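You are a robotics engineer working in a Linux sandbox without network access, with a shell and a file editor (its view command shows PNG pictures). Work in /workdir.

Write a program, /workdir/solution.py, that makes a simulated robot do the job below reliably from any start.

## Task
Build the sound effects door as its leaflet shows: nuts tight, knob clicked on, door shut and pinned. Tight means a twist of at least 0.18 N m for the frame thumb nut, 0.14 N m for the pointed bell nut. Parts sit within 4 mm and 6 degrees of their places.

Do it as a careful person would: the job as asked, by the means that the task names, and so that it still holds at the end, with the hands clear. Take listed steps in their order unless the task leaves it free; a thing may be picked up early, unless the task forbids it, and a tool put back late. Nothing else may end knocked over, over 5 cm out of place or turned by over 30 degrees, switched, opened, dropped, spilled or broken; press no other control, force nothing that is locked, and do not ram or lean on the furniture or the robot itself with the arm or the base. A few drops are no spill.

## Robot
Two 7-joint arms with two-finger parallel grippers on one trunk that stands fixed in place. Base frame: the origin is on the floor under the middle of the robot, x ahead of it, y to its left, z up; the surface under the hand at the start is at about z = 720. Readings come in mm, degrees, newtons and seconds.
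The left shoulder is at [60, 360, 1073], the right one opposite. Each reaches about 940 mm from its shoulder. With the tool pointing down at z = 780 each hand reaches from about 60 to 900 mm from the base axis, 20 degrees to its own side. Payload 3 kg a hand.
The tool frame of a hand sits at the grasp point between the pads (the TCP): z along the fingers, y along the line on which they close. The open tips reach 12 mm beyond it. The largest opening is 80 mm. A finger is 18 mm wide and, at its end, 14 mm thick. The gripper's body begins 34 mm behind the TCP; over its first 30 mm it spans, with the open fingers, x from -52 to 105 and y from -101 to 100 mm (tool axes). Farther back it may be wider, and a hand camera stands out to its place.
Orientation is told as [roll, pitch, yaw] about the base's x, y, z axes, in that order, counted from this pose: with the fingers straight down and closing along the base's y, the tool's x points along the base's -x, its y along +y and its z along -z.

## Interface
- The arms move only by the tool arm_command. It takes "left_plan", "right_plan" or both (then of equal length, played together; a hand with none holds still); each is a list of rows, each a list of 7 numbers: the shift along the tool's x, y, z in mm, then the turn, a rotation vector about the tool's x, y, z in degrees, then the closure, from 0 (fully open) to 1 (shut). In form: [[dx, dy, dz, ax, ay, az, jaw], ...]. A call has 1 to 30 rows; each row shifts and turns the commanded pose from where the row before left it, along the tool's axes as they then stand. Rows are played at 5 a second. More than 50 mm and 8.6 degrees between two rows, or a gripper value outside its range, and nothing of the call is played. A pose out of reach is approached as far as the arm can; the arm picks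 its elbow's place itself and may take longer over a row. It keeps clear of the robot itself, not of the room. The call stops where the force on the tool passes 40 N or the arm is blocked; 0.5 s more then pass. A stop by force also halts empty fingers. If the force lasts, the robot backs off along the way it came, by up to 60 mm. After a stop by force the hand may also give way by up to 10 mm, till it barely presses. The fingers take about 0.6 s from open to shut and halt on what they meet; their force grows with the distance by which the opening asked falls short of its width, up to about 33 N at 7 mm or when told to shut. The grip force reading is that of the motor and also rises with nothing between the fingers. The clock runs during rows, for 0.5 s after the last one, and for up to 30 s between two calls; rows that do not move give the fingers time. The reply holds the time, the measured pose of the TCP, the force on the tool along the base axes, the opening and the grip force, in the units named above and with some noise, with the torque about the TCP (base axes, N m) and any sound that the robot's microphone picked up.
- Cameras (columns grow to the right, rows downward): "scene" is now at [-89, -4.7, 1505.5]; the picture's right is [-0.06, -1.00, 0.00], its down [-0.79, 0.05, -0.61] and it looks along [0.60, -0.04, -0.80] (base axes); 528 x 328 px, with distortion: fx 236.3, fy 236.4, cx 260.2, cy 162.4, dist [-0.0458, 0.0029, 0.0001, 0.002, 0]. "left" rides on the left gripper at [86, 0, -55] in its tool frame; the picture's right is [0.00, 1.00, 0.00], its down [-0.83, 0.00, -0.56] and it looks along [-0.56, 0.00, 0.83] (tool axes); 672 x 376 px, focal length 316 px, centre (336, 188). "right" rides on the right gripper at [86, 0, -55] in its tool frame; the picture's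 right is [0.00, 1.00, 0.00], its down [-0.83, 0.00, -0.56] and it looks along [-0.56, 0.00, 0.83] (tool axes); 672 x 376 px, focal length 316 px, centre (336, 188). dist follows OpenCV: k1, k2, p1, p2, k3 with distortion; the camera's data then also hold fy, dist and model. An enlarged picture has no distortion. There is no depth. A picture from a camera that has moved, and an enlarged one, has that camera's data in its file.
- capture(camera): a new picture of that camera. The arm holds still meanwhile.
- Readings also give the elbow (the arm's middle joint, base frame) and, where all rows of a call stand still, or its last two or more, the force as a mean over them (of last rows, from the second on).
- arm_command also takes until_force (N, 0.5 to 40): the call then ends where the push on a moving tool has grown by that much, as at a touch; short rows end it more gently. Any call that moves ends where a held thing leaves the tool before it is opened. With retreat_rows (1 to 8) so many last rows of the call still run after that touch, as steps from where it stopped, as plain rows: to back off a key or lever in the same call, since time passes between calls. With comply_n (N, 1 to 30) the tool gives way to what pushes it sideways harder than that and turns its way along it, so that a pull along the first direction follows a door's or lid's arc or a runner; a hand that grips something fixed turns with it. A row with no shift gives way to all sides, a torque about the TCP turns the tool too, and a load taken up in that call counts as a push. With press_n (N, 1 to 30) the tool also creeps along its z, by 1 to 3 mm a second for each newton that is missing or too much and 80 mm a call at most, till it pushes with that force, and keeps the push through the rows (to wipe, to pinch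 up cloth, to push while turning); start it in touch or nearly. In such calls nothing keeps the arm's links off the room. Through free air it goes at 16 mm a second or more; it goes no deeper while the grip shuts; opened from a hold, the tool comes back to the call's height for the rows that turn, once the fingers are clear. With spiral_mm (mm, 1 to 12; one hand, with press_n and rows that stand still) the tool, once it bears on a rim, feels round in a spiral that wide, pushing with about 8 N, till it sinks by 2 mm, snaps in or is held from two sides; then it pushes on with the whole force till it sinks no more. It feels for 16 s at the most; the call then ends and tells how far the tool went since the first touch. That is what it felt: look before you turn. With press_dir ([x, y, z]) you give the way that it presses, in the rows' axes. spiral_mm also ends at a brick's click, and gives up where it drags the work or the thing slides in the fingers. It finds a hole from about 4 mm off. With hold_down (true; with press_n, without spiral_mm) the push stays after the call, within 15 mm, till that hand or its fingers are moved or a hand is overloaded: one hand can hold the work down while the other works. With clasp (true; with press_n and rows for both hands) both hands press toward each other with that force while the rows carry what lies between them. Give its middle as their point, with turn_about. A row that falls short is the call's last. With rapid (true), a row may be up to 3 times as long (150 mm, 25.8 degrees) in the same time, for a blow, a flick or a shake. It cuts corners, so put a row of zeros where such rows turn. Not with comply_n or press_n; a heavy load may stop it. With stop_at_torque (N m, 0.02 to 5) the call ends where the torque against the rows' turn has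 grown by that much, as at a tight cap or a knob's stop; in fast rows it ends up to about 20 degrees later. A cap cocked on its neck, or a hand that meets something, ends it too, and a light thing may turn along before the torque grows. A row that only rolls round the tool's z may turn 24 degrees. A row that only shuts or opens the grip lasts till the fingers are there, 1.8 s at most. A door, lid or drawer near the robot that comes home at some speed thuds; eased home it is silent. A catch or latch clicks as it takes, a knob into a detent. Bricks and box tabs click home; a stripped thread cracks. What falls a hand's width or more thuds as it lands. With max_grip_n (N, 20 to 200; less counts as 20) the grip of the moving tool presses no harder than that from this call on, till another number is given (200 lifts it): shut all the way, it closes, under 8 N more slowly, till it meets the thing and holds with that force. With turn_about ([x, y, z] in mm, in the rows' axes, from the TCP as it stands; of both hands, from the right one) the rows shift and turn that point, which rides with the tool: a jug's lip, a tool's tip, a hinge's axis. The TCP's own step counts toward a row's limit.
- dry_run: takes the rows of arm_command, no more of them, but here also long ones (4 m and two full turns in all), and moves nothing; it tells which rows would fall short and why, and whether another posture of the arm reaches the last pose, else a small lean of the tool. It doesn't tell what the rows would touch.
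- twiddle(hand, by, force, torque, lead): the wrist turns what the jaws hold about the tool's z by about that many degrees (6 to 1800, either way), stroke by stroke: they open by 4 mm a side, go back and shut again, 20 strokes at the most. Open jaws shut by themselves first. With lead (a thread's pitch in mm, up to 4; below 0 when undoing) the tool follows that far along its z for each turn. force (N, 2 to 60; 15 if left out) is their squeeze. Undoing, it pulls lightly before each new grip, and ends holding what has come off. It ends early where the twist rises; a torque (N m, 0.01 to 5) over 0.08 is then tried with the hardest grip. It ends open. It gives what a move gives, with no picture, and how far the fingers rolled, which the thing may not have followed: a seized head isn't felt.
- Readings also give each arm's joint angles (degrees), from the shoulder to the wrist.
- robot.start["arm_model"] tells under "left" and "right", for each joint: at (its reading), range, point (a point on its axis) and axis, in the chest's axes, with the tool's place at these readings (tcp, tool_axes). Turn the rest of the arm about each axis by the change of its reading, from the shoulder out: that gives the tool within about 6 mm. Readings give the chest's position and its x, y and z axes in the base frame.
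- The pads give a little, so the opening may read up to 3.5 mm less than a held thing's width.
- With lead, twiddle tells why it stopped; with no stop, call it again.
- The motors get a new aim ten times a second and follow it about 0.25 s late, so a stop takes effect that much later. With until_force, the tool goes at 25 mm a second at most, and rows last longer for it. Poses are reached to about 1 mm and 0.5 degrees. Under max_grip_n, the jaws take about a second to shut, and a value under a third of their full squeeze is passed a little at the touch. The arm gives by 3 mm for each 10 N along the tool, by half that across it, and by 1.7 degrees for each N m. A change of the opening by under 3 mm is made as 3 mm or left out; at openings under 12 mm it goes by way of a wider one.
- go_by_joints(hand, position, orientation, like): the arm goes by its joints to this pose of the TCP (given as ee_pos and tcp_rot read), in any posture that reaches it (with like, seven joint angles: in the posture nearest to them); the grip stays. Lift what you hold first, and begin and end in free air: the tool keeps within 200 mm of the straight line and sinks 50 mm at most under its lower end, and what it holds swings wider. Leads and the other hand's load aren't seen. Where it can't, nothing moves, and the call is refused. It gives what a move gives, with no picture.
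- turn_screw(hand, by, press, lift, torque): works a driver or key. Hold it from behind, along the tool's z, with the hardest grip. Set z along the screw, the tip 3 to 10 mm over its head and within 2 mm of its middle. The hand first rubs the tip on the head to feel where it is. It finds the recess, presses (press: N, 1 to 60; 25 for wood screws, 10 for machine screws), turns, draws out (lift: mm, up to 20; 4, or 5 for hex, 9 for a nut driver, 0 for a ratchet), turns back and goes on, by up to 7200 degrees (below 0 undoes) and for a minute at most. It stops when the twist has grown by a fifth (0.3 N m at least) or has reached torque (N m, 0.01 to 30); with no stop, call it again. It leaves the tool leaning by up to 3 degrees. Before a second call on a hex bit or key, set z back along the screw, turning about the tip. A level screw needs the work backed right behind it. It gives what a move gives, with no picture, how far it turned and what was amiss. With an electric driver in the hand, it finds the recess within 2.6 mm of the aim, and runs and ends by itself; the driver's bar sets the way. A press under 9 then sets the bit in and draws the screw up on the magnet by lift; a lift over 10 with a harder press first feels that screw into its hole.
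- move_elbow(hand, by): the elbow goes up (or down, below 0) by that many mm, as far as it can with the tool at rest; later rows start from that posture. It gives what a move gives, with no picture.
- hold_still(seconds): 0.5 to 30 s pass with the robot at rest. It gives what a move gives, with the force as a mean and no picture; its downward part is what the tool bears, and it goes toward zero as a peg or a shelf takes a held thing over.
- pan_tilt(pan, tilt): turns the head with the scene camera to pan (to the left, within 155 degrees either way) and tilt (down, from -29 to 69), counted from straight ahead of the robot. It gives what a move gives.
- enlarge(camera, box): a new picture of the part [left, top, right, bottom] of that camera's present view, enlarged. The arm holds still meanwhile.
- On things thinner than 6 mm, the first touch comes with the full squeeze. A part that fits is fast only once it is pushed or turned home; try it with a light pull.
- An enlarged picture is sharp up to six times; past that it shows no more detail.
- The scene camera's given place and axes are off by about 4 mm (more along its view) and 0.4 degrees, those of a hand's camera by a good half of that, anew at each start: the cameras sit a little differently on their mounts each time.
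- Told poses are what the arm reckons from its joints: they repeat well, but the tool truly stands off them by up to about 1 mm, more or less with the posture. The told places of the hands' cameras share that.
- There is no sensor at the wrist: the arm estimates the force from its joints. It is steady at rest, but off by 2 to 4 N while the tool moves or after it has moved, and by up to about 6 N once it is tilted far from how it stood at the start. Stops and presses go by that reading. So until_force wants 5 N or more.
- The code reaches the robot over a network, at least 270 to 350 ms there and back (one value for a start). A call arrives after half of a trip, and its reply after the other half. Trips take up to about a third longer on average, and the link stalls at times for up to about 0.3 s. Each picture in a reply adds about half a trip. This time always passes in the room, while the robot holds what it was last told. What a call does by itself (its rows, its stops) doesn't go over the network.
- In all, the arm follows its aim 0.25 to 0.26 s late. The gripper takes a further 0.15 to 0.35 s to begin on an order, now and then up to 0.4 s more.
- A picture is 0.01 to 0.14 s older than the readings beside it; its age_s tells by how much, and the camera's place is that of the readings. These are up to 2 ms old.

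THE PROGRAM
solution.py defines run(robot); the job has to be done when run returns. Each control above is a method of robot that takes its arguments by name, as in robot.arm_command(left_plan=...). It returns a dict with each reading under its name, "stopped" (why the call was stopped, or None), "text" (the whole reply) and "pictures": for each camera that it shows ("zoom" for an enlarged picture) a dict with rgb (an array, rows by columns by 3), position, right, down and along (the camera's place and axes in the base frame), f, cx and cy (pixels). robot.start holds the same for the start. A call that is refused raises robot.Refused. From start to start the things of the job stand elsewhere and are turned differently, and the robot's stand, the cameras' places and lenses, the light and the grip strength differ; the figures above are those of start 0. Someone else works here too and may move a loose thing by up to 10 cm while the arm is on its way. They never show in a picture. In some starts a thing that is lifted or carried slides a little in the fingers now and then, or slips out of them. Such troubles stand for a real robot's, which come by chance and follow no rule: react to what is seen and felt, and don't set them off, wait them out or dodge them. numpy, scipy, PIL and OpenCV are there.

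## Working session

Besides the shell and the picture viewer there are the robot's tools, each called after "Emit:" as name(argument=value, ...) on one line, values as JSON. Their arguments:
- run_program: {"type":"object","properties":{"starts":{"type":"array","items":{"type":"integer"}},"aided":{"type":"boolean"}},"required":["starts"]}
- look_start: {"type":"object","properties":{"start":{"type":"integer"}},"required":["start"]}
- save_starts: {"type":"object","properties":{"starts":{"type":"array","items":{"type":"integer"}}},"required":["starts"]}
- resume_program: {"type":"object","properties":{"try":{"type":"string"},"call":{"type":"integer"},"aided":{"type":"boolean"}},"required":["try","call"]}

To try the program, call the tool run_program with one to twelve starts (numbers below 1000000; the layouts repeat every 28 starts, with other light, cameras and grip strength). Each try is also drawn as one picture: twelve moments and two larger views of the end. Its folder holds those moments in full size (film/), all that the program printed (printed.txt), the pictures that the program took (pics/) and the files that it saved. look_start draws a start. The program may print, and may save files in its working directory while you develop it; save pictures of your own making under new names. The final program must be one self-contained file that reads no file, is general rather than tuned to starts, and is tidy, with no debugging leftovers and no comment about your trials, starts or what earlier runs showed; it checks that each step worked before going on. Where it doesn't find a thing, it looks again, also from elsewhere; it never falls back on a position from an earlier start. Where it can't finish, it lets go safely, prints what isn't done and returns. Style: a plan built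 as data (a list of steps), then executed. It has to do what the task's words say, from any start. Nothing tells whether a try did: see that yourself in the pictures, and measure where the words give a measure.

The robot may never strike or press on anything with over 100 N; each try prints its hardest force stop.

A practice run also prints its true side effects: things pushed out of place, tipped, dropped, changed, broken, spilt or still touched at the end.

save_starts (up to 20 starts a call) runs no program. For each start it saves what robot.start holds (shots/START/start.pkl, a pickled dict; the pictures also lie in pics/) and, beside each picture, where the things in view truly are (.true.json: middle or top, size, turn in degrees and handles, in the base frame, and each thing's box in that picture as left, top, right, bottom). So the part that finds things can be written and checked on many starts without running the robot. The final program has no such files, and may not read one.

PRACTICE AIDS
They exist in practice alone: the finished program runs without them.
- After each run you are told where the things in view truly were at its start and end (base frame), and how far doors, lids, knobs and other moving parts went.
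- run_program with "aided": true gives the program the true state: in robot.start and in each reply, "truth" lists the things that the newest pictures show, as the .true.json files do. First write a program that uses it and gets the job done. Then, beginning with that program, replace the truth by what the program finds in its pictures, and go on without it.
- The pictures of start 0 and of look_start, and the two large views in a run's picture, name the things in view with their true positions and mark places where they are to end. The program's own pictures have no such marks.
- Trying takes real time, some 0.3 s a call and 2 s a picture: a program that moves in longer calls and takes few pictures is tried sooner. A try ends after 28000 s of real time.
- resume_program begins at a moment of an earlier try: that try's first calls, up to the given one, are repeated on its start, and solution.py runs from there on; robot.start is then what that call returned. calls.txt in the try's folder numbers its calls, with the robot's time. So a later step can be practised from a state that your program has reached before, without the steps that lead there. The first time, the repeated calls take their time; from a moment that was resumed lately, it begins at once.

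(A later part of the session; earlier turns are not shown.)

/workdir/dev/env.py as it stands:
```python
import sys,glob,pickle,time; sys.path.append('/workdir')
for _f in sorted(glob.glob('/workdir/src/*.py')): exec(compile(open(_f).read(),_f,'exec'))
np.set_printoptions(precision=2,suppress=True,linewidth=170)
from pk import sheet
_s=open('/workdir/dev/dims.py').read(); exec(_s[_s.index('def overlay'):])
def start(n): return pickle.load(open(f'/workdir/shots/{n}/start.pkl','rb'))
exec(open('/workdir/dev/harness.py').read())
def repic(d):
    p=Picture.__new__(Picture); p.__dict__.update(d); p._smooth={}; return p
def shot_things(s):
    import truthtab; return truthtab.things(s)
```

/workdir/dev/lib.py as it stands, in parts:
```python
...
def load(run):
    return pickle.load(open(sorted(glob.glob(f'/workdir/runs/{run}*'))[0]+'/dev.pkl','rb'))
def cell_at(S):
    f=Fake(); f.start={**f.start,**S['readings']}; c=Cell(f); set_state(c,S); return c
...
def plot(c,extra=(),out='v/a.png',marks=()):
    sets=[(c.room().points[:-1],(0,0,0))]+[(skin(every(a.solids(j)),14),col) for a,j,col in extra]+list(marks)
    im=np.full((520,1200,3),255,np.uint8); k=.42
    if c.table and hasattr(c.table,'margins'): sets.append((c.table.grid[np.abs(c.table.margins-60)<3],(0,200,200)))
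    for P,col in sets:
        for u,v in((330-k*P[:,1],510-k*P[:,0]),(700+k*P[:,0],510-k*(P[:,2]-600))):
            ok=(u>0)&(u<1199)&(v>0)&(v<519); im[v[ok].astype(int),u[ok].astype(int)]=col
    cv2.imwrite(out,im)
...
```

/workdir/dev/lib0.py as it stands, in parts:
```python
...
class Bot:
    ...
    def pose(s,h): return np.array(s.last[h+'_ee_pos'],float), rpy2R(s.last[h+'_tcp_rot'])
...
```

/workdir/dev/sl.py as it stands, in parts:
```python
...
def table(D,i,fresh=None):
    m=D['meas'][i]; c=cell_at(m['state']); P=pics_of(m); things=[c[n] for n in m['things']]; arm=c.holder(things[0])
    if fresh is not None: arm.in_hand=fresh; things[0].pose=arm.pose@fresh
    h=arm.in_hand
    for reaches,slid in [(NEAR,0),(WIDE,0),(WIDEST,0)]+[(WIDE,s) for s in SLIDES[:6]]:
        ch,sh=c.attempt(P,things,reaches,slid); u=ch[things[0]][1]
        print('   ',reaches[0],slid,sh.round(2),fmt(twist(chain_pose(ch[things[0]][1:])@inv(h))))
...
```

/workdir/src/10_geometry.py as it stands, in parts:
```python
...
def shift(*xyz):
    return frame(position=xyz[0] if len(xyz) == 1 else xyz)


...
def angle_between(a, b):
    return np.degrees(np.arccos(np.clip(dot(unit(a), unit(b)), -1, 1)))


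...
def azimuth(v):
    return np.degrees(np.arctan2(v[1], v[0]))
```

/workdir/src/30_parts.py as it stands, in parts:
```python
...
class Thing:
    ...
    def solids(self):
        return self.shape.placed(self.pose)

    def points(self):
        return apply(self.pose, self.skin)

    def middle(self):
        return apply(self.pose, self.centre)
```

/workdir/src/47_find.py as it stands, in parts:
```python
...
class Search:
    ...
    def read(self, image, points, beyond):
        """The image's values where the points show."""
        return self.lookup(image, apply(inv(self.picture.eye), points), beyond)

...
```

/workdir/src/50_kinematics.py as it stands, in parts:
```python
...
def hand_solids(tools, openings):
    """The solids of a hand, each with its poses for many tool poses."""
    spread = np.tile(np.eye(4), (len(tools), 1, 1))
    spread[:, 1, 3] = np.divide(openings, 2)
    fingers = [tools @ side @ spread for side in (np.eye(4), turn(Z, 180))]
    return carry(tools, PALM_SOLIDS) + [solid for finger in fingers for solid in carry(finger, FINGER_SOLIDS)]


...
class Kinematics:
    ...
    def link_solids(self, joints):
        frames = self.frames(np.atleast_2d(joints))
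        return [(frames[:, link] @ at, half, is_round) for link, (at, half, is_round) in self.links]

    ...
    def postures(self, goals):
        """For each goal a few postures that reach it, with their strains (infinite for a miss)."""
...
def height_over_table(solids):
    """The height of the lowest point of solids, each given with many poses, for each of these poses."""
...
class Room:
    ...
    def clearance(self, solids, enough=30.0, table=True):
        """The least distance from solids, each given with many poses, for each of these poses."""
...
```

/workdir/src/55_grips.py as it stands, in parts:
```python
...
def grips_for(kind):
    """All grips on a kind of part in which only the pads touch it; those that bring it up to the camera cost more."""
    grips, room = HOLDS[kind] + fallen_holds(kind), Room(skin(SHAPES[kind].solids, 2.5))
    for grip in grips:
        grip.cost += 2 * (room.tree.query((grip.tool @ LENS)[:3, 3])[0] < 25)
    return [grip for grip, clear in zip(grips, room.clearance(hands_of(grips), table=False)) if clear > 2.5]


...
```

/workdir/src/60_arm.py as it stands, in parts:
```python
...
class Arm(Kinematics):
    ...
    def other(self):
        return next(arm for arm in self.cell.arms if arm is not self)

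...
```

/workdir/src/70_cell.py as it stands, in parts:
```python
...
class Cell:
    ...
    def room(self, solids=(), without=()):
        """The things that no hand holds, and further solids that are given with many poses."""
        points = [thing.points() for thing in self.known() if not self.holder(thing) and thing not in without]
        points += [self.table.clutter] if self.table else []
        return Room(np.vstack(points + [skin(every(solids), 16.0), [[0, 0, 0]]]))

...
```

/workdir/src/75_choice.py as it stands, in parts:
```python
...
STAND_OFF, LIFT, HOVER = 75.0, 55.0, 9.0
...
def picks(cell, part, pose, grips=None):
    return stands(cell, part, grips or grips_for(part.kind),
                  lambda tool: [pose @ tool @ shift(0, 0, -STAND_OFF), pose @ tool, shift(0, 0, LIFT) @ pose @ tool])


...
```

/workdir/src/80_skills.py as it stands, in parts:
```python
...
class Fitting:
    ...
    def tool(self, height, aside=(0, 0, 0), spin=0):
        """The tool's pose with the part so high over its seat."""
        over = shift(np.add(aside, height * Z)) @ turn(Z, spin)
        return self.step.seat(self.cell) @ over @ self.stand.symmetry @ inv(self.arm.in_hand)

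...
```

Emit:
run_program(starts=[176,177,178,179,180,181,182,183,184,185,186,187], aided=false)

```text
start 176: the program ran to its end; ended at 1099 s after 528 calls; force stops 0; side effects: none; picture: runs/066_start176/film.png
truly, at the start (base frame, mm): door plinth middle [591.0, -337.0, 740.0], turned -175.0 degrees; hinge post middle [749.0, -287.0, 741.0], turned -178.0 degrees; latch post middle [347.0, -262.0, 745.0], turned 177.0 degrees; small door middle [421.0, -457.0, 806.0], turned -177.0 degrees; lintel middle [436.0, -226.0, 746.0], turned -94.0 degrees; bell dome middle [783.0, -458.0, 729.0], turned 151.0 degrees; locking pin middle [887.0, -480.0, 727.0], turned 86.0 degrees; china door knob middle [525.0, -228.0, 733.0], turned 78.0 degrees; frame thumb nut middle [826.0, -156.0, 727.0], turned 148.0 degrees; frame thumb nut middle [544.0, -488.0, 727.0], turned 51.0 degrees; pointed bell nut middle [600.0, -159.0, 731.0], turned -99.0 degrees; slotted door rest middle [423.0, -468.0, 732.0], turned -177.0 degrees; door leaflet middle [629.0, -644.0, 853.0], turned -176.0 degrees; pin block middle [690.0, -475.0, 735.0], turned -180.0 degrees
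truly, at the end (base frame, mm): door plinth middle [591.0, -337.0, 740.0], turned -175.0 degrees; hinge post middle [661.0, -341.0, 842.0], turned -175.0 degrees; latch post middle [526.0, -348.0, 842.0], turned -176.0 degrees; small door middle [588.0, -335.0, 841.0], turned -175.0 degrees; lintel middle [436.0, -226.0, 746.0], turned -94.0 degrees; bell dome middle [783.0, -458.0, 729.0], turned 151.0 degrees; locking pin middle [897.0, -495.0, 727.0], turned 108.0 degrees; china door knob middle [559.0, -327.0, 820.0], turned -175.0 degrees; frame thumb nut middle [665.0, -175.0, 727.0], turned 50.0 degrees; pointed bell nut middle [600.0, -159.0, 731.0], turned -99.0 degrees; slotted door rest middle [423.0, -468.0, 732.0], turned -177.0 degrees; door leaflet middle [629.0, -644.0, 853.0], turned -176.0 degrees
[446] Trouble with the step 'pin the door': no hand reaches the pin.
[473] Trouble with the step 'pin the door': no hand reaches the pin.
[500] Trouble with the step 'pin the door': no hand reaches the pin.
[527] Trouble with the step 'pin the door': no hand reaches the pin.
[527] Stopping: the step 'pin the door' is given up.
[528] Not done: pin the door; lay the lintel on the posts; tighten a thumb nut on the hinge post; tighten a thumb nut on the latch post; put the dome

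start 177: the program ran to its end; ended at 1656 s after 585 calls; force stops 0; side effects: none; picture: runs/066_start177/film.png
truly, at the start (base frame, mm): door plinth middle [615.0, 107.0, 740.0], turned -132.0 degrees; hinge post middle [739.0, 264.0, 741.0], turned -148.0 degrees; latch post middle [437.0, -67.0, 745.0], turned -147.0 degrees; small door middle [593.0, -198.0, 806.0], turned -129.0 degrees; lintel middle [505.0, -18.0, 746.0], turned -40.0 degrees; bell dome middle [711.0, -22.0, 729.0], turned 85.0 degrees; locking pin middle [820.0, 118.0, 727.0], turned -42.0 degrees; china door knob middle [578.0, 259.0, 733.0], turned -62.0 degrees; frame thumb nut middle [506.0, 173.0, 727.0], turned -78.0 degrees; frame thumb nut middle [531.0, 221.0, 727.0], turned 167.0 degrees; pointed bell nut middle [473.0, -213.0, 731.0], turned 133.0 degrees; pin block middle [788.0, 46.0, 735.0], turned -135.0 degrees; slotted door rest middle [602.0, -204.0, 732.0], turned -129.0 degrees; yellow jumper plug middle [962.0, 254.0, 727.0], turned -135.0 degrees
truly, at the end (base frame, mm): door plinth middle [615.0, 107.0, 740.0], turned -132.0 degrees; hinge post middle [668.0, 153.0, 842.0], turned -132.0 degrees; latch post middle [575.0, 55.0, 842.0], turned -132.0 degrees; small door middle [611.0, 108.0, 842.0], turned -132.0 degrees; lintel middle [627.0, 97.0, 951.0], turned -131.0 degrees; bell dome middle [713.0, -27.0, 729.0], turned 85.0 degrees; locking pin middle [562.0, 66.0, 859.0], turned 18.0 degrees; china door knob middle [584.0, 94.0, 821.0], turned -132.0 degrees; frame thumb nut middle [673.0, 149.0, 950.0], turned 55.0 degrees; frame thumb nut middle [580.0, 44.0, 950.0], turned 177.0 degrees; pointed bell nut middle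 [473.0, -213.0, 731.0], turned 133.0 degrees; pin block middle [788.0, 46.0, 735.0], turned -135.0 degrees; slotted door rest middle [602.0, -204.0, 732.0], turned -129.0 degrees; door leaflet middle [911.0, -141.0, 853.0], turned -130.0 degrees; yellow jumper plug middle [962.0, 254.0, 727.0], turned -135.0 degrees
[285] Trouble with the step 'lay the lintel on the posts': the lintel is not where it was.
[369] Trouble with the step 'tighten a thumb nut on the hinge post': the left arm was stopped: stopped in row 17 (left hand): the held thing left the 
[453] Trouble with the step 'tighten a thumb nut on the latch post': the left arm was stopped: stopped in row 15 (left hand): the held thing left the 
[559] Trouble with the step 'put the dome on': the right arm was stopped: stopped in row 6 (right hand): the held thing left the tool; the commanded p
Traceback (most recent call last):
  File "solution.py", line 2129, in examine
    guesses += [case for case in distinct(found, thing) if case[0] > FA

start 178: the program ran to its end; ended at 2228 s after 735 calls; force stops 0; side effects: none; picture: runs/066_start178/film.png
truly, at the start (base frame, mm): door plinth middle [574.0, 0.0, 740.0], turned -124.0 degrees; hinge post middle [700.0, 115.0, 741.0], turned -141.0 degrees; latch post middle [369.0, -181.0, 745.0], turned -126.0 degrees; small door middle [529.0, -283.0, 806.0], turned -132.0 degrees; lintel middle [445.0, -128.0, 746.0], turned -56.0 degrees; bell dome middle [804.0, 162.0, 729.0], turned -108.0 degrees; locking pin middle [792.0, -34.0, 727.0], turned -116.0 degrees; china door knob middle [714.0, -169.0, 733.0], turned 36.0 degrees; frame thumb nut middle [474.0, 133.0, 727.0], turned 169.0 degrees; frame thumb nut middle [676.0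, -65.0, 727.0], turned -11.0 degrees; pointed bell nut middle [551.0, 155.0, 731.0], turned -62.0 degrees; slotted door rest middle [538.0, -289.0, 732.0], turned -132.0 degrees; pin block middle [753.0, -60.0, 735.0], turned -135.0 degrees; door leaflet middle [882.0, -235.0, 853.0], turned -127.0 degrees
truly, at the end (base frame, mm): door plinth middle [574.0, 0.0, 740.0], turned -124.0 degrees; hinge post middle [620.0, 52.0, 842.0], turned -124.0 degrees; latch post middle [542.0, -57.0, 842.0], turned -124.0 degrees; small door middle [570.0, 0.0, 842.0], turned -125.0 degrees; lintel middle [588.0, -9.0, 951.0], turned -124.0 degrees; bell dome middle [587.0, -9.0, 957.0], turned -142.0 degrees; locking pin middle [527.0, -47.0, 859.0], turned 77.0 degrees; china door knob middle [545.0, -17.0, 821.0], turned -125.0 degrees; frame thumb nut middle [626.0, 49.0, 950.0], turned -123.0 degrees; frame thumb nut middle [548.0, -67.0, 951.0], turned 13.0 degrees; pointed bell nut middle [588.0, -9.0, 978.0], turned -92.0 degrees
[133] Trouble with the step 'stand the hinge post in its socket': the left arm was stopped: stopped in row 5 (left hand): the held thing left the tool
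[383] Trouble with the step 'lay the lintel on the posts': the left arm was stopped: left hand out of reach, approached as far as the arm can.
[565] Trouble with the step 'tighten the bell nut': the left arm was stopped: stopped in row 5 (left hand): the held thing left the tool; the commande
[610] Trouble with the step 'tighten the bell nut': the left arm was stopped: stopped in row 6 (left hand): the held thing left the tool; the commande
[735] The door is built, shut and pinned.

start 179: the program ran to its end; ended at 1859 s after 586 calls; force stops 0; side effects: none; picture: runs/066_start179/film.png
truly, at the start (base frame, mm): door plinth middle [642.0, 215.0, 740.0], turned -132.0 degrees; hinge post middle [707.0, 372.0, 741.0], turned -139.0 degrees; latch post middle [428.0, 102.0, 745.0], turned -130.0 degrees; small door middle [571.0, -54.0, 806.0], turned -124.0 degrees; lintel middle [489.0, 152.0, 746.0], turned -47.0 degrees; bell dome middle [865.0, 378.0, 729.0], turned -170.0 degrees; locking pin middle [705.0, 529.0, 727.0], turned -134.0 degrees; china door knob middle [705.0, 465.0, 733.0], turned -170.0 degrees; frame thumb nut middle [502.0, 345.0, 727.0], turned -174.0 degrees; frame thumb nut middle [737.0, 144.0, 727.0], turned -3.0 degrees; pointed bell nut middle [614.0, 341.0, 731.0], turned -80.0 degrees; slotted door rest middle [581.0, -59.0, 732.0], turned -124.0 degrees; pin block middle [788.0, 187.0, 735.0], turned -135.0 degrees; door leaflet middle [944.0, 64.0, 853.0], turned -153.0 degrees
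truly, at the end (base frame, mm): door plinth middle [642.0, 215.0, 740.0], turned -132.0 degrees; hinge post middle [696.0, 260.0, 842.0], turned -132.0 degrees; latch post middle [602.0, 163.0, 842.0], turned -133.0 degrees; small door middle [638.0, 216.0, 842.0], turned -133.0 degrees; lintel middle [654.0, 205.0, 951.0], turned 48.0 degrees; bell dome middle [654.0, 204.0, 957.0], turned 149.0 degrees; locking pin middle [588.0, 175.0, 859.0], turned 42.0 degrees; china door knob middle [611.0, 203.0, 821.0], turned -133.0 degrees; frame thumb nut middle [701.0, 256.0, 950.0], turned -152.0 degrees; frame thumb nut middle [607.0, 152.0, 950.0], turned 172.0 degrees; pointed bell nut middle [654.0, 205.0, 978.0], turned -33.0 degrees
[161] Trouble with the step 'stand the latch post in its socket': the left arm was stopped: stopped in row 8 (left hand): the held thing left the tool
[586] The door is built, shut and pinned.

start 180: the program ran to its end; ended at 1910 s after 540 calls; force stops 0; side effects: none; picture: runs/066_start180/film.png
truly, at the start (base frame, mm): door plinth middle [738.0, 28.0, 740.0], turned -137.0 degrees; hinge post middle [890.0, 200.0, 741.0], turned -118.0 degrees; latch post middle [506.0, -54.0, 745.0], turned -131.0 degrees; small door middle [689.0, -209.0, 806.0], turned -142.0 degrees; lintel middle [590.0, -46.0, 746.0], turned -41.0 degrees; bell dome middle [841.0, -65.0, 729.0], turned 134.0 degrees; locking pin middle [590.0, 88.0, 727.0], turned 17.0 degrees; china door knob middle [627.0, 155.0, 733.0], turned -9.0 degrees; frame thumb nut middle [747.0, 273.0, 727.0], turned -174.0 degrees; frame thumb nut middle [536.0, -169.0, 727.0], turned -57.0 degrees; pointed bell nut middle [658.0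, 113.0, 731.0], turned 29.0 degrees; slotted door rest middle [697.0, -216.0, 732.0], turned -142.0 degrees
truly, at the end (base frame, mm): door plinth middle [738.0, 28.0, 740.0], turned -137.0 degrees; hinge post middle [796.0, 69.0, 842.0], turned -137.0 degrees; latch post middle [694.0, -20.0, 842.0], turned -137.0 degrees; small door middle [735.0, 30.0, 842.0], turned -137.0 degrees; lintel middle [751.0, 16.0, 951.0], turned 43.0 degrees; bell dome middle [750.0, 16.0, 957.0], turned -121.0 degrees; locking pin middle [682.0, -7.0, 859.0], turned 41.0 degrees; china door knob middle [706.0, 19.0, 821.0], turned -137.0 degrees; frame thumb nut middle [699.0, -31.0, 950.0], turned -117.0 degrees; frame thumb nut middle [800.0, 64.0, 950.0], turned -51.0 degrees; pointed bell nut middle [751.0, 16.0, 978.0], turned 38.0 degrees
[540] The door is built, shut and pinned.

start 181: the program ran to its end; ended at 1590 s after 497 calls; force stops 0; side effects: none; picture: runs/066_start181/film.png
truly, at the start (base frame, mm): door plinth middle [605.0, 102.0, 740.0], turned -156.0 degrees; hinge post middle [698.0, 257.0, 741.0], turned -133.0 degrees; latch post middle [385.0, -38.0, 745.0], turned -137.0 degrees; small door middle [561.0, -169.0, 806.0], turned -131.0 degrees; lintel middle [464.0, -19.0, 746.0], turned -49.0 degrees; bell dome middle [851.0, 95.0, 729.0], turned -31.0 degrees; locking pin middle [808.0, 289.0, 727.0], turned 5.0 degrees; china door knob middle [684.0, -56.0, 733.0], turned -3.0 degrees; frame thumb nut middle [414.0, 120.0, 727.0], turned 23.0 degrees; frame thumb nut middle [494.0, 219.0, 727.0], turned 130.0 degrees; pointed bell nut middle [723.0, -14.0, 731.0], turned 11.0 degrees; slotted door rest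 middle [571.0, -175.0, 732.0], turned -131.0 degrees; door leaflet middle [880.0, -157.0, 853.0], turned -148.0 degrees; pin block middle [788.0, 46.0, 735.0], turned -135.0 degrees
truly, at the end (base frame, mm): door plinth middle [605.0, 102.0, 740.0], turned -156.0 degrees; hinge post middle [672.0, 121.0, 842.0], turned -156.0 degrees; latch post middle [547.0, 71.0, 841.0], turned -157.0 degrees; small door middle [602.0, 105.0, 842.0], turned -157.0 degrees; lintel middle [612.0, 87.0, 951.0], turned 24.0 degrees; bell dome middle [612.0, 86.0, 957.0], turned -127.0 degrees; locking pin middle [540.0, 87.0, 859.0], turned 18.0 degrees; china door knob middle [571.0, 104.0, 821.0], turned 23.0 degrees; frame thumb nut middle [675.0, 115.0, 950.0], turned 53.0 degrees; frame thumb nut middle [547.0, 59.0, 950.0], turned -155.0 degrees; pointed bell nut middle [612.0, 87.0, 978.0], turned -27.0 degrees
[497] The door is built, shut and pinned.

start 182: the program ran to its end; ended at 1820 s after 596 calls; force stops 0; side effects: none; picture: runs/066_start182/film.png
truly, at the start (base frame, mm): door plinth middle [622.0, 147.0, 740.0], turned -117.0 degrees; hinge post middle [694.0, 306.0, 741.0], turned -135.0 degrees; latch post middle [426.0, 23.0, 745.0], turned -132.0 degrees; small door middle [578.0, -117.0, 806.0], turned -147.0 degrees; lintel middle [471.0, 56.0, 746.0], turned -46.0 degrees; bell dome middle [862.0, 195.0, 729.0], turned 117.0 degrees; locking pin middle [700.0, 19.0, 727.0], turned 31.0 degrees; china door knob middle [502.0, 242.0, 733.0], turned -60.0 degrees; frame thumb nut middle [560.0, 290.0, 727.0], turned 173.0 degrees; frame thumb nut middle [827.0, 323.0, 727.0], turned -144.0 degrees; pointed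 bell nut middle [484.0, -114.0, 731.0], turned -103.0 degrees; slotted door rest middle [585.0, -126.0, 732.0], turned -147.0 degrees; door leaflet middle [931.0, -40.0, 853.0], turned -146.0 degrees; pin block middle [788.0, 117.0, 735.0], turned -135.0 degrees
truly, at the end (base frame, mm): door plinth middle [622.0, 147.0, 740.0], turned -117.0 degrees; hinge post middle [662.0, 205.0, 842.0], turned -117.0 degrees; latch post middle [597.0, 86.0, 841.0], turned -117.0 degrees; small door middle [618.0, 147.0, 842.0], turned -118.0 degrees; lintel middle [637.0, 140.0, 951.0], turned 64.0 degrees; bell dome middle [637.0, 139.0, 957.0], turned -3.0 degrees; locking pin middle [581.0, 94.0, 859.0], turned 19.0 degrees; china door knob middle [595.0, 127.0, 821.0], turned -118.0 degrees; frame thumb nut middle [668.0, 202.0, 950.0], turned -116.0 degrees; frame thumb nut middle [605.0, 77.0, 950.0], turned 74.0 degrees; pointed bell nut middle [637.0, 140.0, 978.0], turned -70.0 degrees
truly, parts that move: brown master mailer left inner wall turns from 90 (shut) to 0 (open) degrees: 0 at the start, 0 to 0 on the way, 0 at the end
[311] Trouble with the step 'pin the door': the right arm was stopped: stopped in row 6 (right hand): the held thing left the tool; the commanded pose
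[596] The door is built, shut and pinned.

start 183: the program ran to its end; ended at 1632 s after 511 calls; force stops 0; side effects: none; picture: runs/066_start183/film.png
truly, at the start (base frame, mm): door plinth middle [680.0, 40.0, 740.0], turned -135.0 degrees; hinge post middle [760.0, 192.0, 741.0], turned -135.0 degrees; latch post middle [481.0, -120.0, 745.0], turned -152.0 degrees; small door middle [625.0, -225.0, 806.0], turned -142.0 degrees; lintel middle [543.0, -56.0, 746.0], turned -43.0 degrees; bell dome middle [777.0, 265.0, 729.0], turned -38.0 degrees; locking pin middle [537.0, 52.0, 727.0], turned -8.0 degrees; china door knob middle [552.0, 185.0, 733.0], turned -153.0 degrees; frame thumb nut middle [494.0, 105.0, 727.0], turned 137.0 degrees; frame thumb nut middle [631.0, 229.0, 727.0], turned 142.0 degrees; pointed bell nut middle [610.0, 155.0, 731.0], turned 158.0 degrees; slotted door rest middle [633.0, -233.0, 732.0], turned -142.0 degrees
truly, at the end (base frame, mm): door plinth middle [681.0, 40.0, 740.0], turned -136.0 degrees; hinge post middle [737.0, 82.0, 842.0], turned -135.0 degrees; latch post middle [638.0, -10.0, 841.0], turned -136.0 degrees; small door middle [676.0, 41.0, 842.0], turned -136.0 degrees; lintel middle [692.0, 29.0, 951.0], turned 45.0 degrees; bell dome middle [692.0, 30.0, 957.0], turned 6.0 degrees; locking pin middle [625.0, 3.0, 859.0], turned -138.0 degrees; china door knob middle [649.0, 29.0, 821.0], turned -136.0 degrees; frame thumb nut middle [741.0, 77.0, 950.0], turned -171.0 degrees; frame thumb nut middle [642.0, -20.0, 950.0], turned -157.0 degrees; pointed bell nut middle [692.0, 29.0, 978.0], turned 166.0 degrees
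[511] The door is built, shut and pinned.

start 184: the program ran to its end; ended at 1846 s after 582 calls; force stops 0; side effects: none; picture: runs/066_start184/film.png
truly, at the start (base frame, mm): door plinth middle [631.0, 137.0, 740.0], turned 38.0 degrees; hinge post middle [745.0, 288.0, 741.0], turned -131.0 degrees; latch post middle [429.0, -8.0, 745.0], turned -152.0 degrees; small door middle [584.0, -98.0, 806.0], turned -118.0 degrees; lintel middle [491.0, 53.0, 746.0], turned -45.0 degrees; bell dome middle [718.0, 17.0, 729.0], turned -32.0 degrees; locking pin middle [711.0, 399.0, 727.0], turned 58.0 degrees; china door knob middle [879.0, 197.0, 733.0], turned 66.0 degrees; frame thumb nut middle [573.0, 230.0, 727.0], turned 34.0 degrees; frame thumb nut middle [578.0, 352.0, 727.0], turned -37.0 degrees; pointed bell nut middle [539.0, 307.0, 731.0], turned 4.0 degrees; slotted door rest middle [594.0, -102.0, 732.0], turned -118.0 degrees; door leaflet middle [857.0, -105.0, 853.0], turned -143.0 degrees; pin block middle [788.0, 117.0, 735.0], turned -135.0 degrees
truly, at the end (base frame, mm): door plinth middle [631.0, 137.0, 740.0], turned 38.0 degrees; hinge post middle [570.0, 100.0, 842.0], turned 39.0 degrees; latch post middle [679.0, 181.0, 842.0], turned 38.0 degrees; small door middle [635.0, 135.0, 842.0], turned 38.0 degrees; lintel middle [620.0, 149.0, 951.0], turned 39.0 degrees; bell dome middle [621.0, 150.0, 957.0], turned -143.0 degrees; frame thumb nut middle [675.0, 192.0, 950.0], turned 128.0 degrees; frame thumb nut middle [566.0, 106.0, 950.0], turned -55.0 degrees; pointed bell nut middle [620.0, 149.0, 978.0], turned -53.0 degrees
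[582] The door is built, shut and pinned.

start 185: the program ran to its end; ended at 1836 s after 584 calls; force stops 0; side effects: none; picture: runs/066_start185/film.png
truly, at the start (base frame, mm): door plinth middle [641.0, 94.0, 740.0], turned -131.0 degrees; hinge post middle [713.0, 267.0, 741.0], turned -145.0 degrees; latch post middle [422.0, -37.0, 745.0], turned -133.0 degrees; small door middle [543.0, -165.0, 806.0], turned -128.0 degrees; lintel middle [438.0, 41.0, 746.0], turned 138.0 degrees; bell dome middle [854.0, 141.0, 729.0], turned -7.0 degrees; locking pin middle [686.0, -117.0, 727.0], turned 162.0 degrees; china door knob middle [588.0, 247.0, 733.0], turned 135.0 degrees; frame thumb nut middle [530.0, 179.0, 727.0], turned -153.0 degrees; frame thumb nut middle [807.0, 292.0, 727.0], turned 174.0 degrees; pointed bell nut middle [714.0, -49.0, 731.0], turned -126.0 degrees; slotted door rest middle [553.0, -171.0, 732.0], turned -128.0 degrees; door leaflet middle [907.0, -119.0, 853.0], turned -129.0 degrees
truly, at the end (base frame, mm): door plinth middle [641.0, 94.0, 740.0], turned -131.0 degrees; hinge post middle [693.0, 141.0, 842.0], turned -131.0 degrees; latch post middle [602.0, 42.0, 841.0], turned -131.0 degrees; small door middle [637.0, 95.0, 842.0], turned -132.0 degrees; lintel middle [653.0, 84.0, 951.0], turned -130.0 degrees; bell dome middle [652.0, 84.0, 957.0], turned -77.0 degrees; locking pin middle [588.0, 53.0, 859.0], turned -165.0 degrees; china door knob middle [610.0, 81.0, 821.0], turned 48.0 degrees; frame thumb nut middle [698.0, 136.0, 950.0], turned -91.0 degrees; frame thumb nut middle [607.0, 31.0, 950.0], turned -119.0 degrees; pointed bell nut middle [653.0, 84.0, 978.0], turned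 -109.0 degrees
[584] The door is built, shut and pinned.

start 186: the program ran to its end; ended at 1586 s after 485 calls; force stops 0; side effects: none; picture: runs/066_start186/film.png
truly, at the start (base frame, mm): door plinth middle [625.0, 143.0, 740.0], turned -123.0 degrees; hinge post middle [757.0, 246.0, 741.0], turned -139.0 degrees; latch post middle [429.0, -2.0, 745.0], turned -135.0 degrees; small door middle [559.0, -107.0, 806.0], turned -144.0 degrees; lintel middle [470.0, 54.0, 746.0], turned -49.0 degrees; bell dome middle [865.0, 364.0, 729.0], turned -57.0 degrees; locking pin middle [452.0, 160.0, 727.0], turned -20.0 degrees; china door knob middle [726.0, 362.0, 733.0], turned 86.0 degrees; frame thumb nut middle [453.0, 231.0, 727.0], turned -61.0 degrees; frame thumb nut middle [667.0, -55.0, 727.0], turned 117.0 degrees; pointed bell nut middle [617.0, 392.0, 731.0], turned -125.0 degrees; slotted door rest middle [567.0, -114.0, 732.0], turned -144.0 degrees; door leaflet middle [821.0, -152.0, 853.0], turned -135.0 degrees; pin block middle [788.0, 117.0, 735.0], turned -135.0 degrees
truly, at the end (base frame, mm): door plinth middle [625.0, 142.0, 740.0], turned -123.0 degrees; hinge post middle [671.0, 195.0, 842.0], turned -123.0 degrees; latch post middle [594.0, 85.0, 842.0], turned -124.0 degrees; small door middle [621.0, 143.0, 842.0], turned -124.0 degrees; lintel middle [639.0, 134.0, 951.0], turned 57.0 degrees; bell dome middle [638.0, 134.0, 957.0], turned -123.0 degrees; locking pin middle [578.0, 94.0, 859.0], turned 51.0 degrees; china door knob middle [596.0, 125.0, 821.0], turned 56.0 degrees; frame thumb nut middle [677.0, 192.0, 950.0], turned 0.0 degrees; frame thumb nut middle [600.0, 75.0, 950.0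], turned 71.0 degrees; pointed bell nut middle [639.0, 134.0, 978.0], turned 168.0 degrees
[485] The door is built, shut and pinned.

start 187: the program ran to its end; ended at 1887 s after 603 calls; force stops 0; side effects: none; picture: runs/066_start187/film.png
truly, at the start (base frame, mm): door plinth middle [660.0, 119.0, 740.0], turned -130.0 degrees; hinge post middle [810.0, 209.0, 741.0], turned -138.0 degrees; latch post middle [452.0, -36.0, 745.0], turned -126.0 degrees; small door middle [590.0, -134.0, 806.0], turned -132.0 degrees; lintel middle [532.0, 26.0, 746.0], turned -48.0 degrees; bell dome middle [772.0, 37.0, 729.0], turned -127.0 degrees; locking pin middle [702.0, -11.0, 727.0], turned -71.0 degrees; china door knob middle [927.0, 265.0, 733.0], turned -109.0 degrees; frame thumb nut middle [537.0, 214.0, 727.0], turned 38.0 degrees; frame thumb nut middle [693.0, 305.0, 727.0], turned -150.0 degrees; pointed bell nut middle [737.0, -55.0, 731.0], turned 114.0 degrees; slotted door rest middle [599.0, -140.0, 732.0], turned -132.0 degrees
truly, at the end (base frame, mm): door plinth middle [660.0, 118.0, 740.0], turned -130.0 degrees; hinge post middle [713.0, 166.0, 842.0], turned -130.0 degrees; latch post middle [622.0, 65.0, 841.0], turned -131.0 degrees; small door middle [656.0, 119.0, 842.0], turned -131.0 degrees; lintel middle [674.0, 108.0, 951.0], turned 50.0 degrees; bell dome middle [674.0, 108.0, 957.0], turned 43.0 degrees; locking pin middle [608.0, 77.0, 859.0], turned -145.0 degrees; china door knob middle [630.0, 105.0, 821.0], turned -131.0 degrees; frame thumb nut middle [627.0, 55.0, 950.0], turned 102.0 degrees; frame thumb nut middle [718.0, 161.0, 950.0], turned -64.0 degrees; pointed bell nut middle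 [674.0, 108.0, 978.0], turned -50.0 degrees
truly, parts that move: brown master mailer left inner wall turns from 90 (shut) to 0 (open) degrees: 0 at the start, 0 to 0 on the way, 0 at the end
[603] The door is built, shut and pinned.
```

```bash
cd /workdir; tail -22 runs/066_start177/log.txt | cut -c1-220; echo; grep -n -i "pin" runs/066_start176/log.txt | grep -v " m[0-9]* .*plinth" | cut -c1-230 | head -40
```

```text
  fetch dome r35 0.6
  [555] m56 r2 dome 0.89 [1.5 -0.9 0.0 0.0 -0.0 -0.0] 
  [556] arm_command right F=[-3.1, -2.1, -3.8] z=757.1 w=59.2 stopped=
  [559] arm_command right F=[-1.2, -1.3, -0.9] z=783.7 w=30.7 stopped=stopped in row 6 (right hand): the held thing left the tool; the commanded pose is now the measured one
[559] Trouble with the step 'put the dome on': the right arm was stopped: stopped in row 6 (right hand): the held thing left the tool; the commanded pose is now the measured one.
== recover 559 call 559 t=1622 cpu=235 mem=275
  [572] m57 s1 plinth 0.94 
  [572] f54 scene pin block 0.21/0.00 [853.9 -62.3 734.8] 
  [582] f55 scene dome 0.85/0.84 [713.5 -28.6 729.1] 
  [585] f56 right dome 0.89/0.74 [711.8 -28.0 728.0] 
Traceback (most recent call last):
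  File "solution.py", line 2129, in examine
    guesses += [case for case in distinct(found, thing) if case[0] > FAINT][:8]
                                 ~~~~~~~~^^^^^^^^^^^^^^
  File "solution.py", line 2153, in distinct
    points = apply(case[1], [thing.centre, thing.centre + 30 * Z])
  File "solution.py", line 54, in apply
    return np.asarray(points, float) @ pose[:3, :3].T + pose[:3, 3]
                                       ~~~~^^^^^^^^
TypeError: 'NoneType' object is not subscriptable

== end call 585 t=1656 cpu=239 mem=287

7:  [12] f6 scene pin block 0.99/0.00 [695.0 -469.4 734.8] 
11:  [12] f10 scene pin 0.85/0.00 [897.9 -472.3 726.8] 
19:  [48] f18 right pin 0.93/0.64 [893.6 -480.1 726.7] 
89:== fit pin call 329 t=764 cpu=195 mem=246
90:[329] Trouble with the step 'pin the door': no hand reaches the pin.
93:  [351] f48 scene pin 0.83/0.63 [894.1 -480.3 727.3] 
94:  [354] f49 right pin 0.98/0.67 [893.3 -480.7 727.5] 
95:  [357] f50 right pin 0.93/0.68 [892.5 -481.0 728.3] 
96:  [358] x1 EXAMINE pin 0.95 rest [893.5 -480.7 726.8] up [ 1. -0.  0.] | rival 0.36 rest [898.8 -480.0 734.8] up [-0.  0. -1.] | true  2s
97:[358] Trouble with the step 'pin the door': no hand reaches the pin.
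100:  [379] f57 scene pin 0.87/0.73 [895.1 -480.7 726.6] 
101:  [381] f58 right pin 0.98/0.64 [894.0 -480.8 726.4] 
102:  [384] f59 right pin 0.87/0.64 [893.1 -480.7 726.5] 
103:  [385] x2 EXAMINE pin 0.94 rest [893.9 -480.6 726.7] up [ 1. -0.  0.] | rival 0.34 rest [900.2 -479.6 735.2] up [ 0.  0. -1.] | true  2s
104:[392] Trouble with the step 'pin the door': no way was found to fit the pin.
107:  [412] f66 scene pin 0.87/0.82 [903.9 -493.1 727.1] 
108:  [415] f67 right pin 0.98/0.62 [903.3 -493.9 727.1] 
109:  [418] f68 right pin 0.99/0.55 [901.8 -493.7 728.0] 
110:  [419] x3 EXAMINE pin 0.95 rest [903.3 -493.8 726.9] up [ 1.  0. -0.] | rival 0.42 rest [907.9 -489.3 734.5] up [-0.  0. -1.] | true  2s
111:[419] Trouble with the step 'pin the door': no hand reaches the pin.
114:  [440] f75 scene pin 0.87/0.85 [904.2 -493.2 726.9] 
115:  [442] f76 right pin 0.99/0.63 [902.8 -493.5 727.4] 
116:  [445] f77 right pin 0.92/0.70 [902.7 -493.5 728.1] 
117:  [446] x4 EXAMINE pin 0.93 rest [902.9 -493.5 726.9] up [ 1. -0. -0.] | rival 0.36 rest [908.4 -490.7 734.7] up [-0.  0. -1.] | true  3s
118:[446] Trouble with the step 'pin the door': no hand reaches the pin.
121:  [467] f84 scene pin 0.87/0.72 [904.2 -493.2 726.9] 
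122:  [469] f85 right pin 1.00/0.62 [903.1 -493.3 726.7] 
123:  [472] f86 right pin 0.90/0.50 [904.2 -492.9 727.2] 
124:  [473] x5 EXAMINE pin 0.93 rest [903.2 -493.2 726.9] up [ 1.  0. -0.] | rival 0.36 rest [910.5 -488.7 734.4] up [ 0.  0. -1.] | true  2s
125:[473] Trouble with the step 'pin the door': no hand reaches the pin.
128:  [494] f93 scene pin 0.87/0.76 [902.5 -492.4 728.3] 
129:  [496] f94 right pin 0.98/0.69 [902.5 -493.2 727.6] 
130:  [499] f95 right pin 1.00/0.63 [902.5 -493.6 726.5] 
131:  [500] x6 EXAMINE pin 0.97 rest [902.9 -493.4 726.8] up [ 1. -0. -0.] | rival 0.37 rest [907.0 -487.6 734.8] up [-0. -0. -1.] | true  2s
132:[500] Trouble with the step 'pin the door': no hand reaches the pin.
135:  [521] f102 scene pin 0.88/0.81 [904.4 -493.3 726.8] 
136:  [523] f103 right pin 0.99/0.65 [903.6 -492.7 728.1] 
137:  [526] f104 right pin 0.94/0.74 [902.9 -493.0 726.8] 
138:  [527] x7 EXAMINE pin 0.94 rest [903.8 -493.3 726.8] up [ 1.  0. -0.] | rival 0.38 rest [907.7 -489.6 734.6] up [ 0.  0. -1.] | true  2s
139:[527] Trouble with the step 'pin the door': no hand reaches the pin.
```

View /workdir/runs/066_start176/film.png

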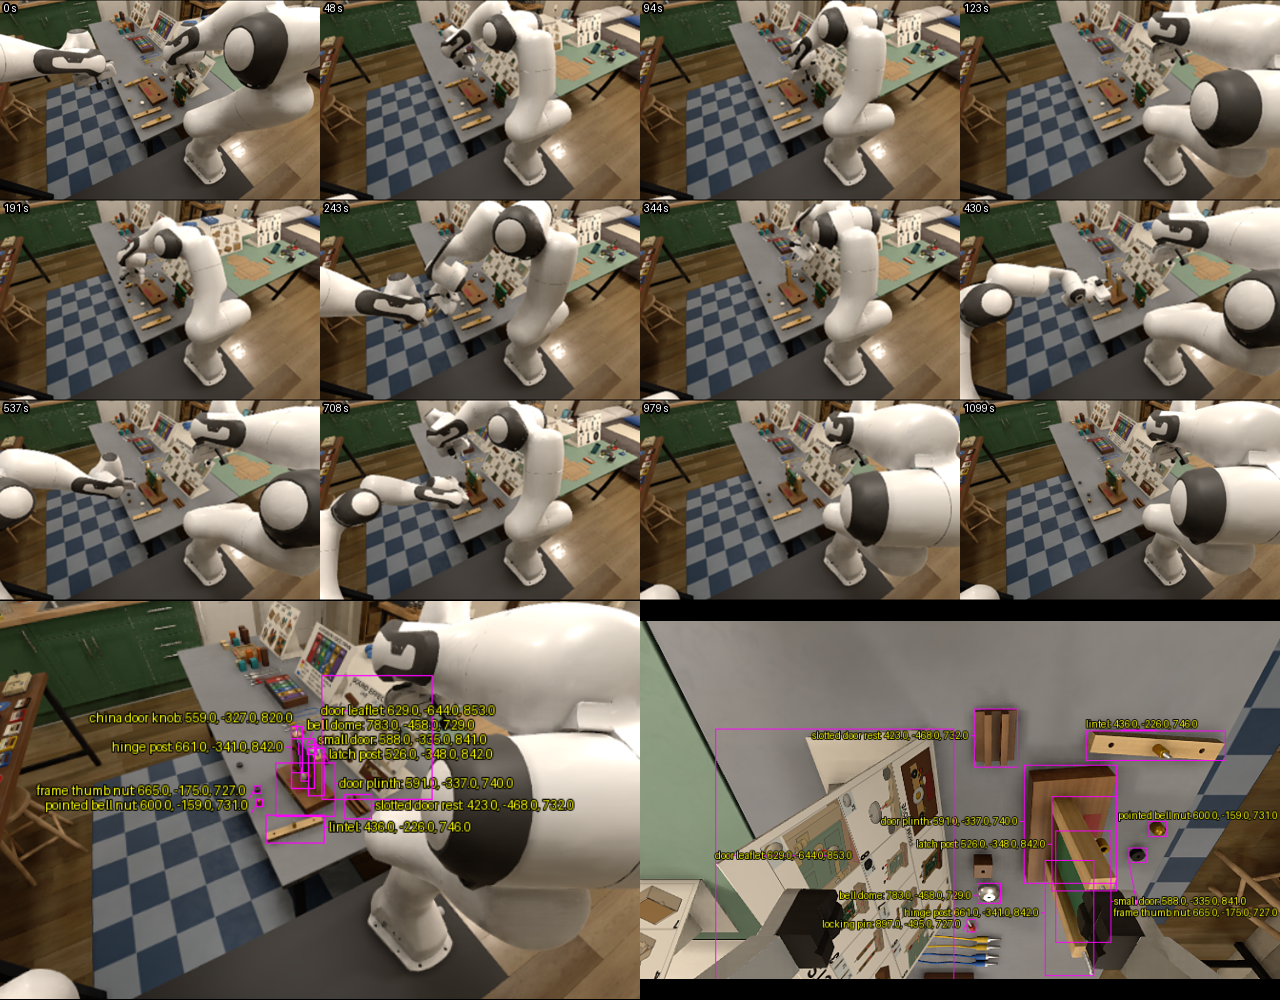

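```bash
cd /workdir && grep -n "def sightings" -A26 src/*.py | cut -d- -f2- | cut -c1-140; grep -n '\[:-1\]' src/77* src/47* src/85* src/95*; for r in 035_start148 032_start64 066_start176; do echo == $r; grep -n "fetch\|Trouble" runs/$r/log.txt | head -12 | cut -c1-110; done
```

```text
src/77_survey.py:12:def sightings(cell, search, thing, rests, middle, radius, lean=0):
13-    others = [other for other in cell.known() if other not in cell.companions(thing) and not cell.holder(other)]
14-    return search.find(thing, rests, middle, radius, others, cell.table, lean)
15-
16-
17-def relocate(cell, thing, pose, rest):
18-    cell.move(thing, pose)
19-    thing.rest = rest
20-    if rest is None:
21-        thing.rest_as_it_is()
22-    elif thing.kind == "door" and np.allclose(rest, LAID_OUT["door"]):
23-        cell["door rest"].pose = thing.spot()
24-
25-
26-def hand_view(cell, point, distance, elevation, unlike=()):
27-    """A picture of a point by an empty hand, or None; unlike some others, if it can be, in its side and its camera."""
28-    sides = itertools.product(range(0, 360, 30), (elevation, elevation - 15, elevation - 30))
29-    eyes = [aim(point, side, lowered, distance) for side, lowered in sides]
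30-    solids = [solid for thing in cell.known() for solid in thing.solids()]
31-    sights = [(point + 35 * unit(eye[:3, 3] - point))[None] for eye in eyes]
32-    costs = [1 + eye[2, 2] + 3 * hidden(sight, eye[:3, 3], solids)[0] + CHANCE.uniform(0, 0.2)
33-             + sum(3 * (eye[:3, 2] @ picture.eye[:3, 2]) ** 4 for picture in unlike)
34-             for eye, sight in zip(eyes, sights)]
35-    cases = []
36-    for arm in (arm for arm in cell.arms if not arm.load):
37-        posture, cost = viewpoint(cell, arm, eyes, costs, arm.other.berth(arm.other.waiting()))
38-        if posture is not None:
src/77_survey.py:131:    for case in sighted[:-1]:
src/77_survey.py:166:            unmoved = [score for score, pose, _ in found[:-1]
== 035_start148
33:[104] Trouble with finding the kit: the dome is not found.
57:  fetch pin r115 1.5
63:  fetch first nut r25 0.6
70:  fetch hinge post r120@-19>l70@76>r45@153 3.5
86:  fetch latch post l90@151 0.8
100:  fetch door r0@150 0.6
105:[345] Trouble with the step 'hang the door': the left arm was stopped: left hand out of reach, approached 
110:  fetch door r0@150 0.1
118:  fetch knob l14 1.3
133:  fetch pin l90 0.9
149:  fetch lintel r0 0.4
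159:  fetch first nut r0 0.5
== 032_start64
23:  fetch pin r115 1.4
29:  fetch first nut r25 0.6
36:  fetch hinge post r120@-19>l70@76>r45@153 3.5
53:  fetch latch post l90@151 0.8
62:  fetch door r0@150 0.6
72:  fetch knob l14 1.4
83:  fetch pin l90 0.8
92:  fetch lintel r0 0.3
102:  fetch first nut r0 0.4
115:  fetch second nut r0 1.9
128:  fetch dome r25 0.6
133:[465] Trouble with the step 'put the dome on': the left arm was stopped: left hand out of reach, approache
== 066_start176
24:  fetch first nut r25 0.6
31:  fetch hinge post r135@-19>l90@75>r45@153 3.9
47:  fetch latch post l90@151 0.8
57:  fetch door r0@150 0.6
67:  fetch knob l14 1.4
69:[227] Trouble with the step 'click the knob on': the knob is not where it was.
76:  fetch knob r180>l45 2.6
90:[329] Trouble with the step 'pin the door': no hand reaches the pin.
97:[358] Trouble with the step 'pin the door': no hand reaches the pin.
104:[392] Trouble with the step 'pin the door': no way was found to fit the pin.
111:[419] Trouble with the step 'pin the door': no hand reaches the pin.
118:[446] Trouble with the step 'pin the door': no hand reaches the pin.
```

```bash
cd /workdir && cat > dev/far5.py <<'E'
exec(open('/workdir/dev/lib.py').read())
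import os
for run in ('066_start176','035_start148'):
    D=load(run); S=D['states']['fit hinge post' if run[1]=='6' else 'bring hinge post']; pickle.dump(S,open(f'dev/S{run[-3:]}.pkl','wb'))
    if run[1]=='3':
        S=min((s for s in D['states'].values()),key=lambda s:s['n']); pickle.dump(S,open(f'dev/S{run[-3:]}.pkl','wb'))
    c=cell_at(S); pin=c['pin']; arm=c.arms[1]; room=c.room(arm.other.solids(arm.other.parked,loaded=False),without=[pin])
    print(run,S['n'],pin.middle(),'head dir',azimuth(pin.pose[:3,2]),'clutter',len(c.table.clutter),'picks',[(round(s.grip.tilt),s.grip.width,round(s.cost,1)) for s in picks(c,pin,pin.pose)])
    for g in grips_for('pin'):
      for sym in pin.symmetries:
        t=pin.pose@sym@g.tool; path=np.array([t@shift(0,0,-STAND_OFF),t,shift(0,0,LIFT)@t])
        if height_over_table(hand_solids(path,g.opening)).min()<1.2: continue
        J,St=arm.postures(path); b=St.min(axis=1)
        if b.max()>8: continue
        j=J[range(3),St.argmin(axis=1)]
        print('  tilt %3.0f z %2.0f w %2.0f'%(g.tilt,g.tool[2,3],g.width),'lean %.0f to %.0f'%(angle_between(t[:3,2],-Z),azimuth(t[:3,2])),'strain',b.round(1),'links',room.clearance(arm.link_solids(j),60).round(),'hand',room.clearance(hand_solids(path,g.opening),25,False).round())
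    if run[1]=='6': plot(c,marks=[(pin.points(),Rd),(c.table.clutter,G)])
E
OMP_NUM_THREADS=1 python3 dev/far5.py
```

```text
066_start176 82 [ 893.63 -480.06  726.68] head dir -5.26261048502781 clutter 2654 picks []
  tilt 115 z 34 w 14 lean 25 to -5 strain [0.2 0.5 0.3] links [60. 60. 60.] hand [13.  1. 16.]
  tilt 115 z 34 w 14 lean 25 to -5 strain [0.1 0.4 0.1] links [60. 60. 60.] hand [13. -1. 16.]
  tilt 130 z 33 w 14 lean 40 to -5 strain [0.3 0.4 0.3] links [60. 27. 60.] hand [ 7. -8.  7.]
035_start148 176 [ 893.78 -479.45  726.63] head dir -4.104980738014875 clutter 2566 picks [(115, 13.7, np.float64(1.1))]
  tilt 115 z 34 w 14 lean 25 to -4 strain [0.3 0.5 0.3] links [60. 60. 60.] hand [16.  3. 20.]
  tilt 115 z 34 w 14 lean 25 to -4 strain [0.1 0.4 0.1] links [60. 60. 60.] hand [16. -1. 20.]
  tilt 130 z 33 w 14 lean 40 to -4 strain [0.3 0.4 0.3] links [60. 29. 60.] hand [ 9. -6. 11.]
```

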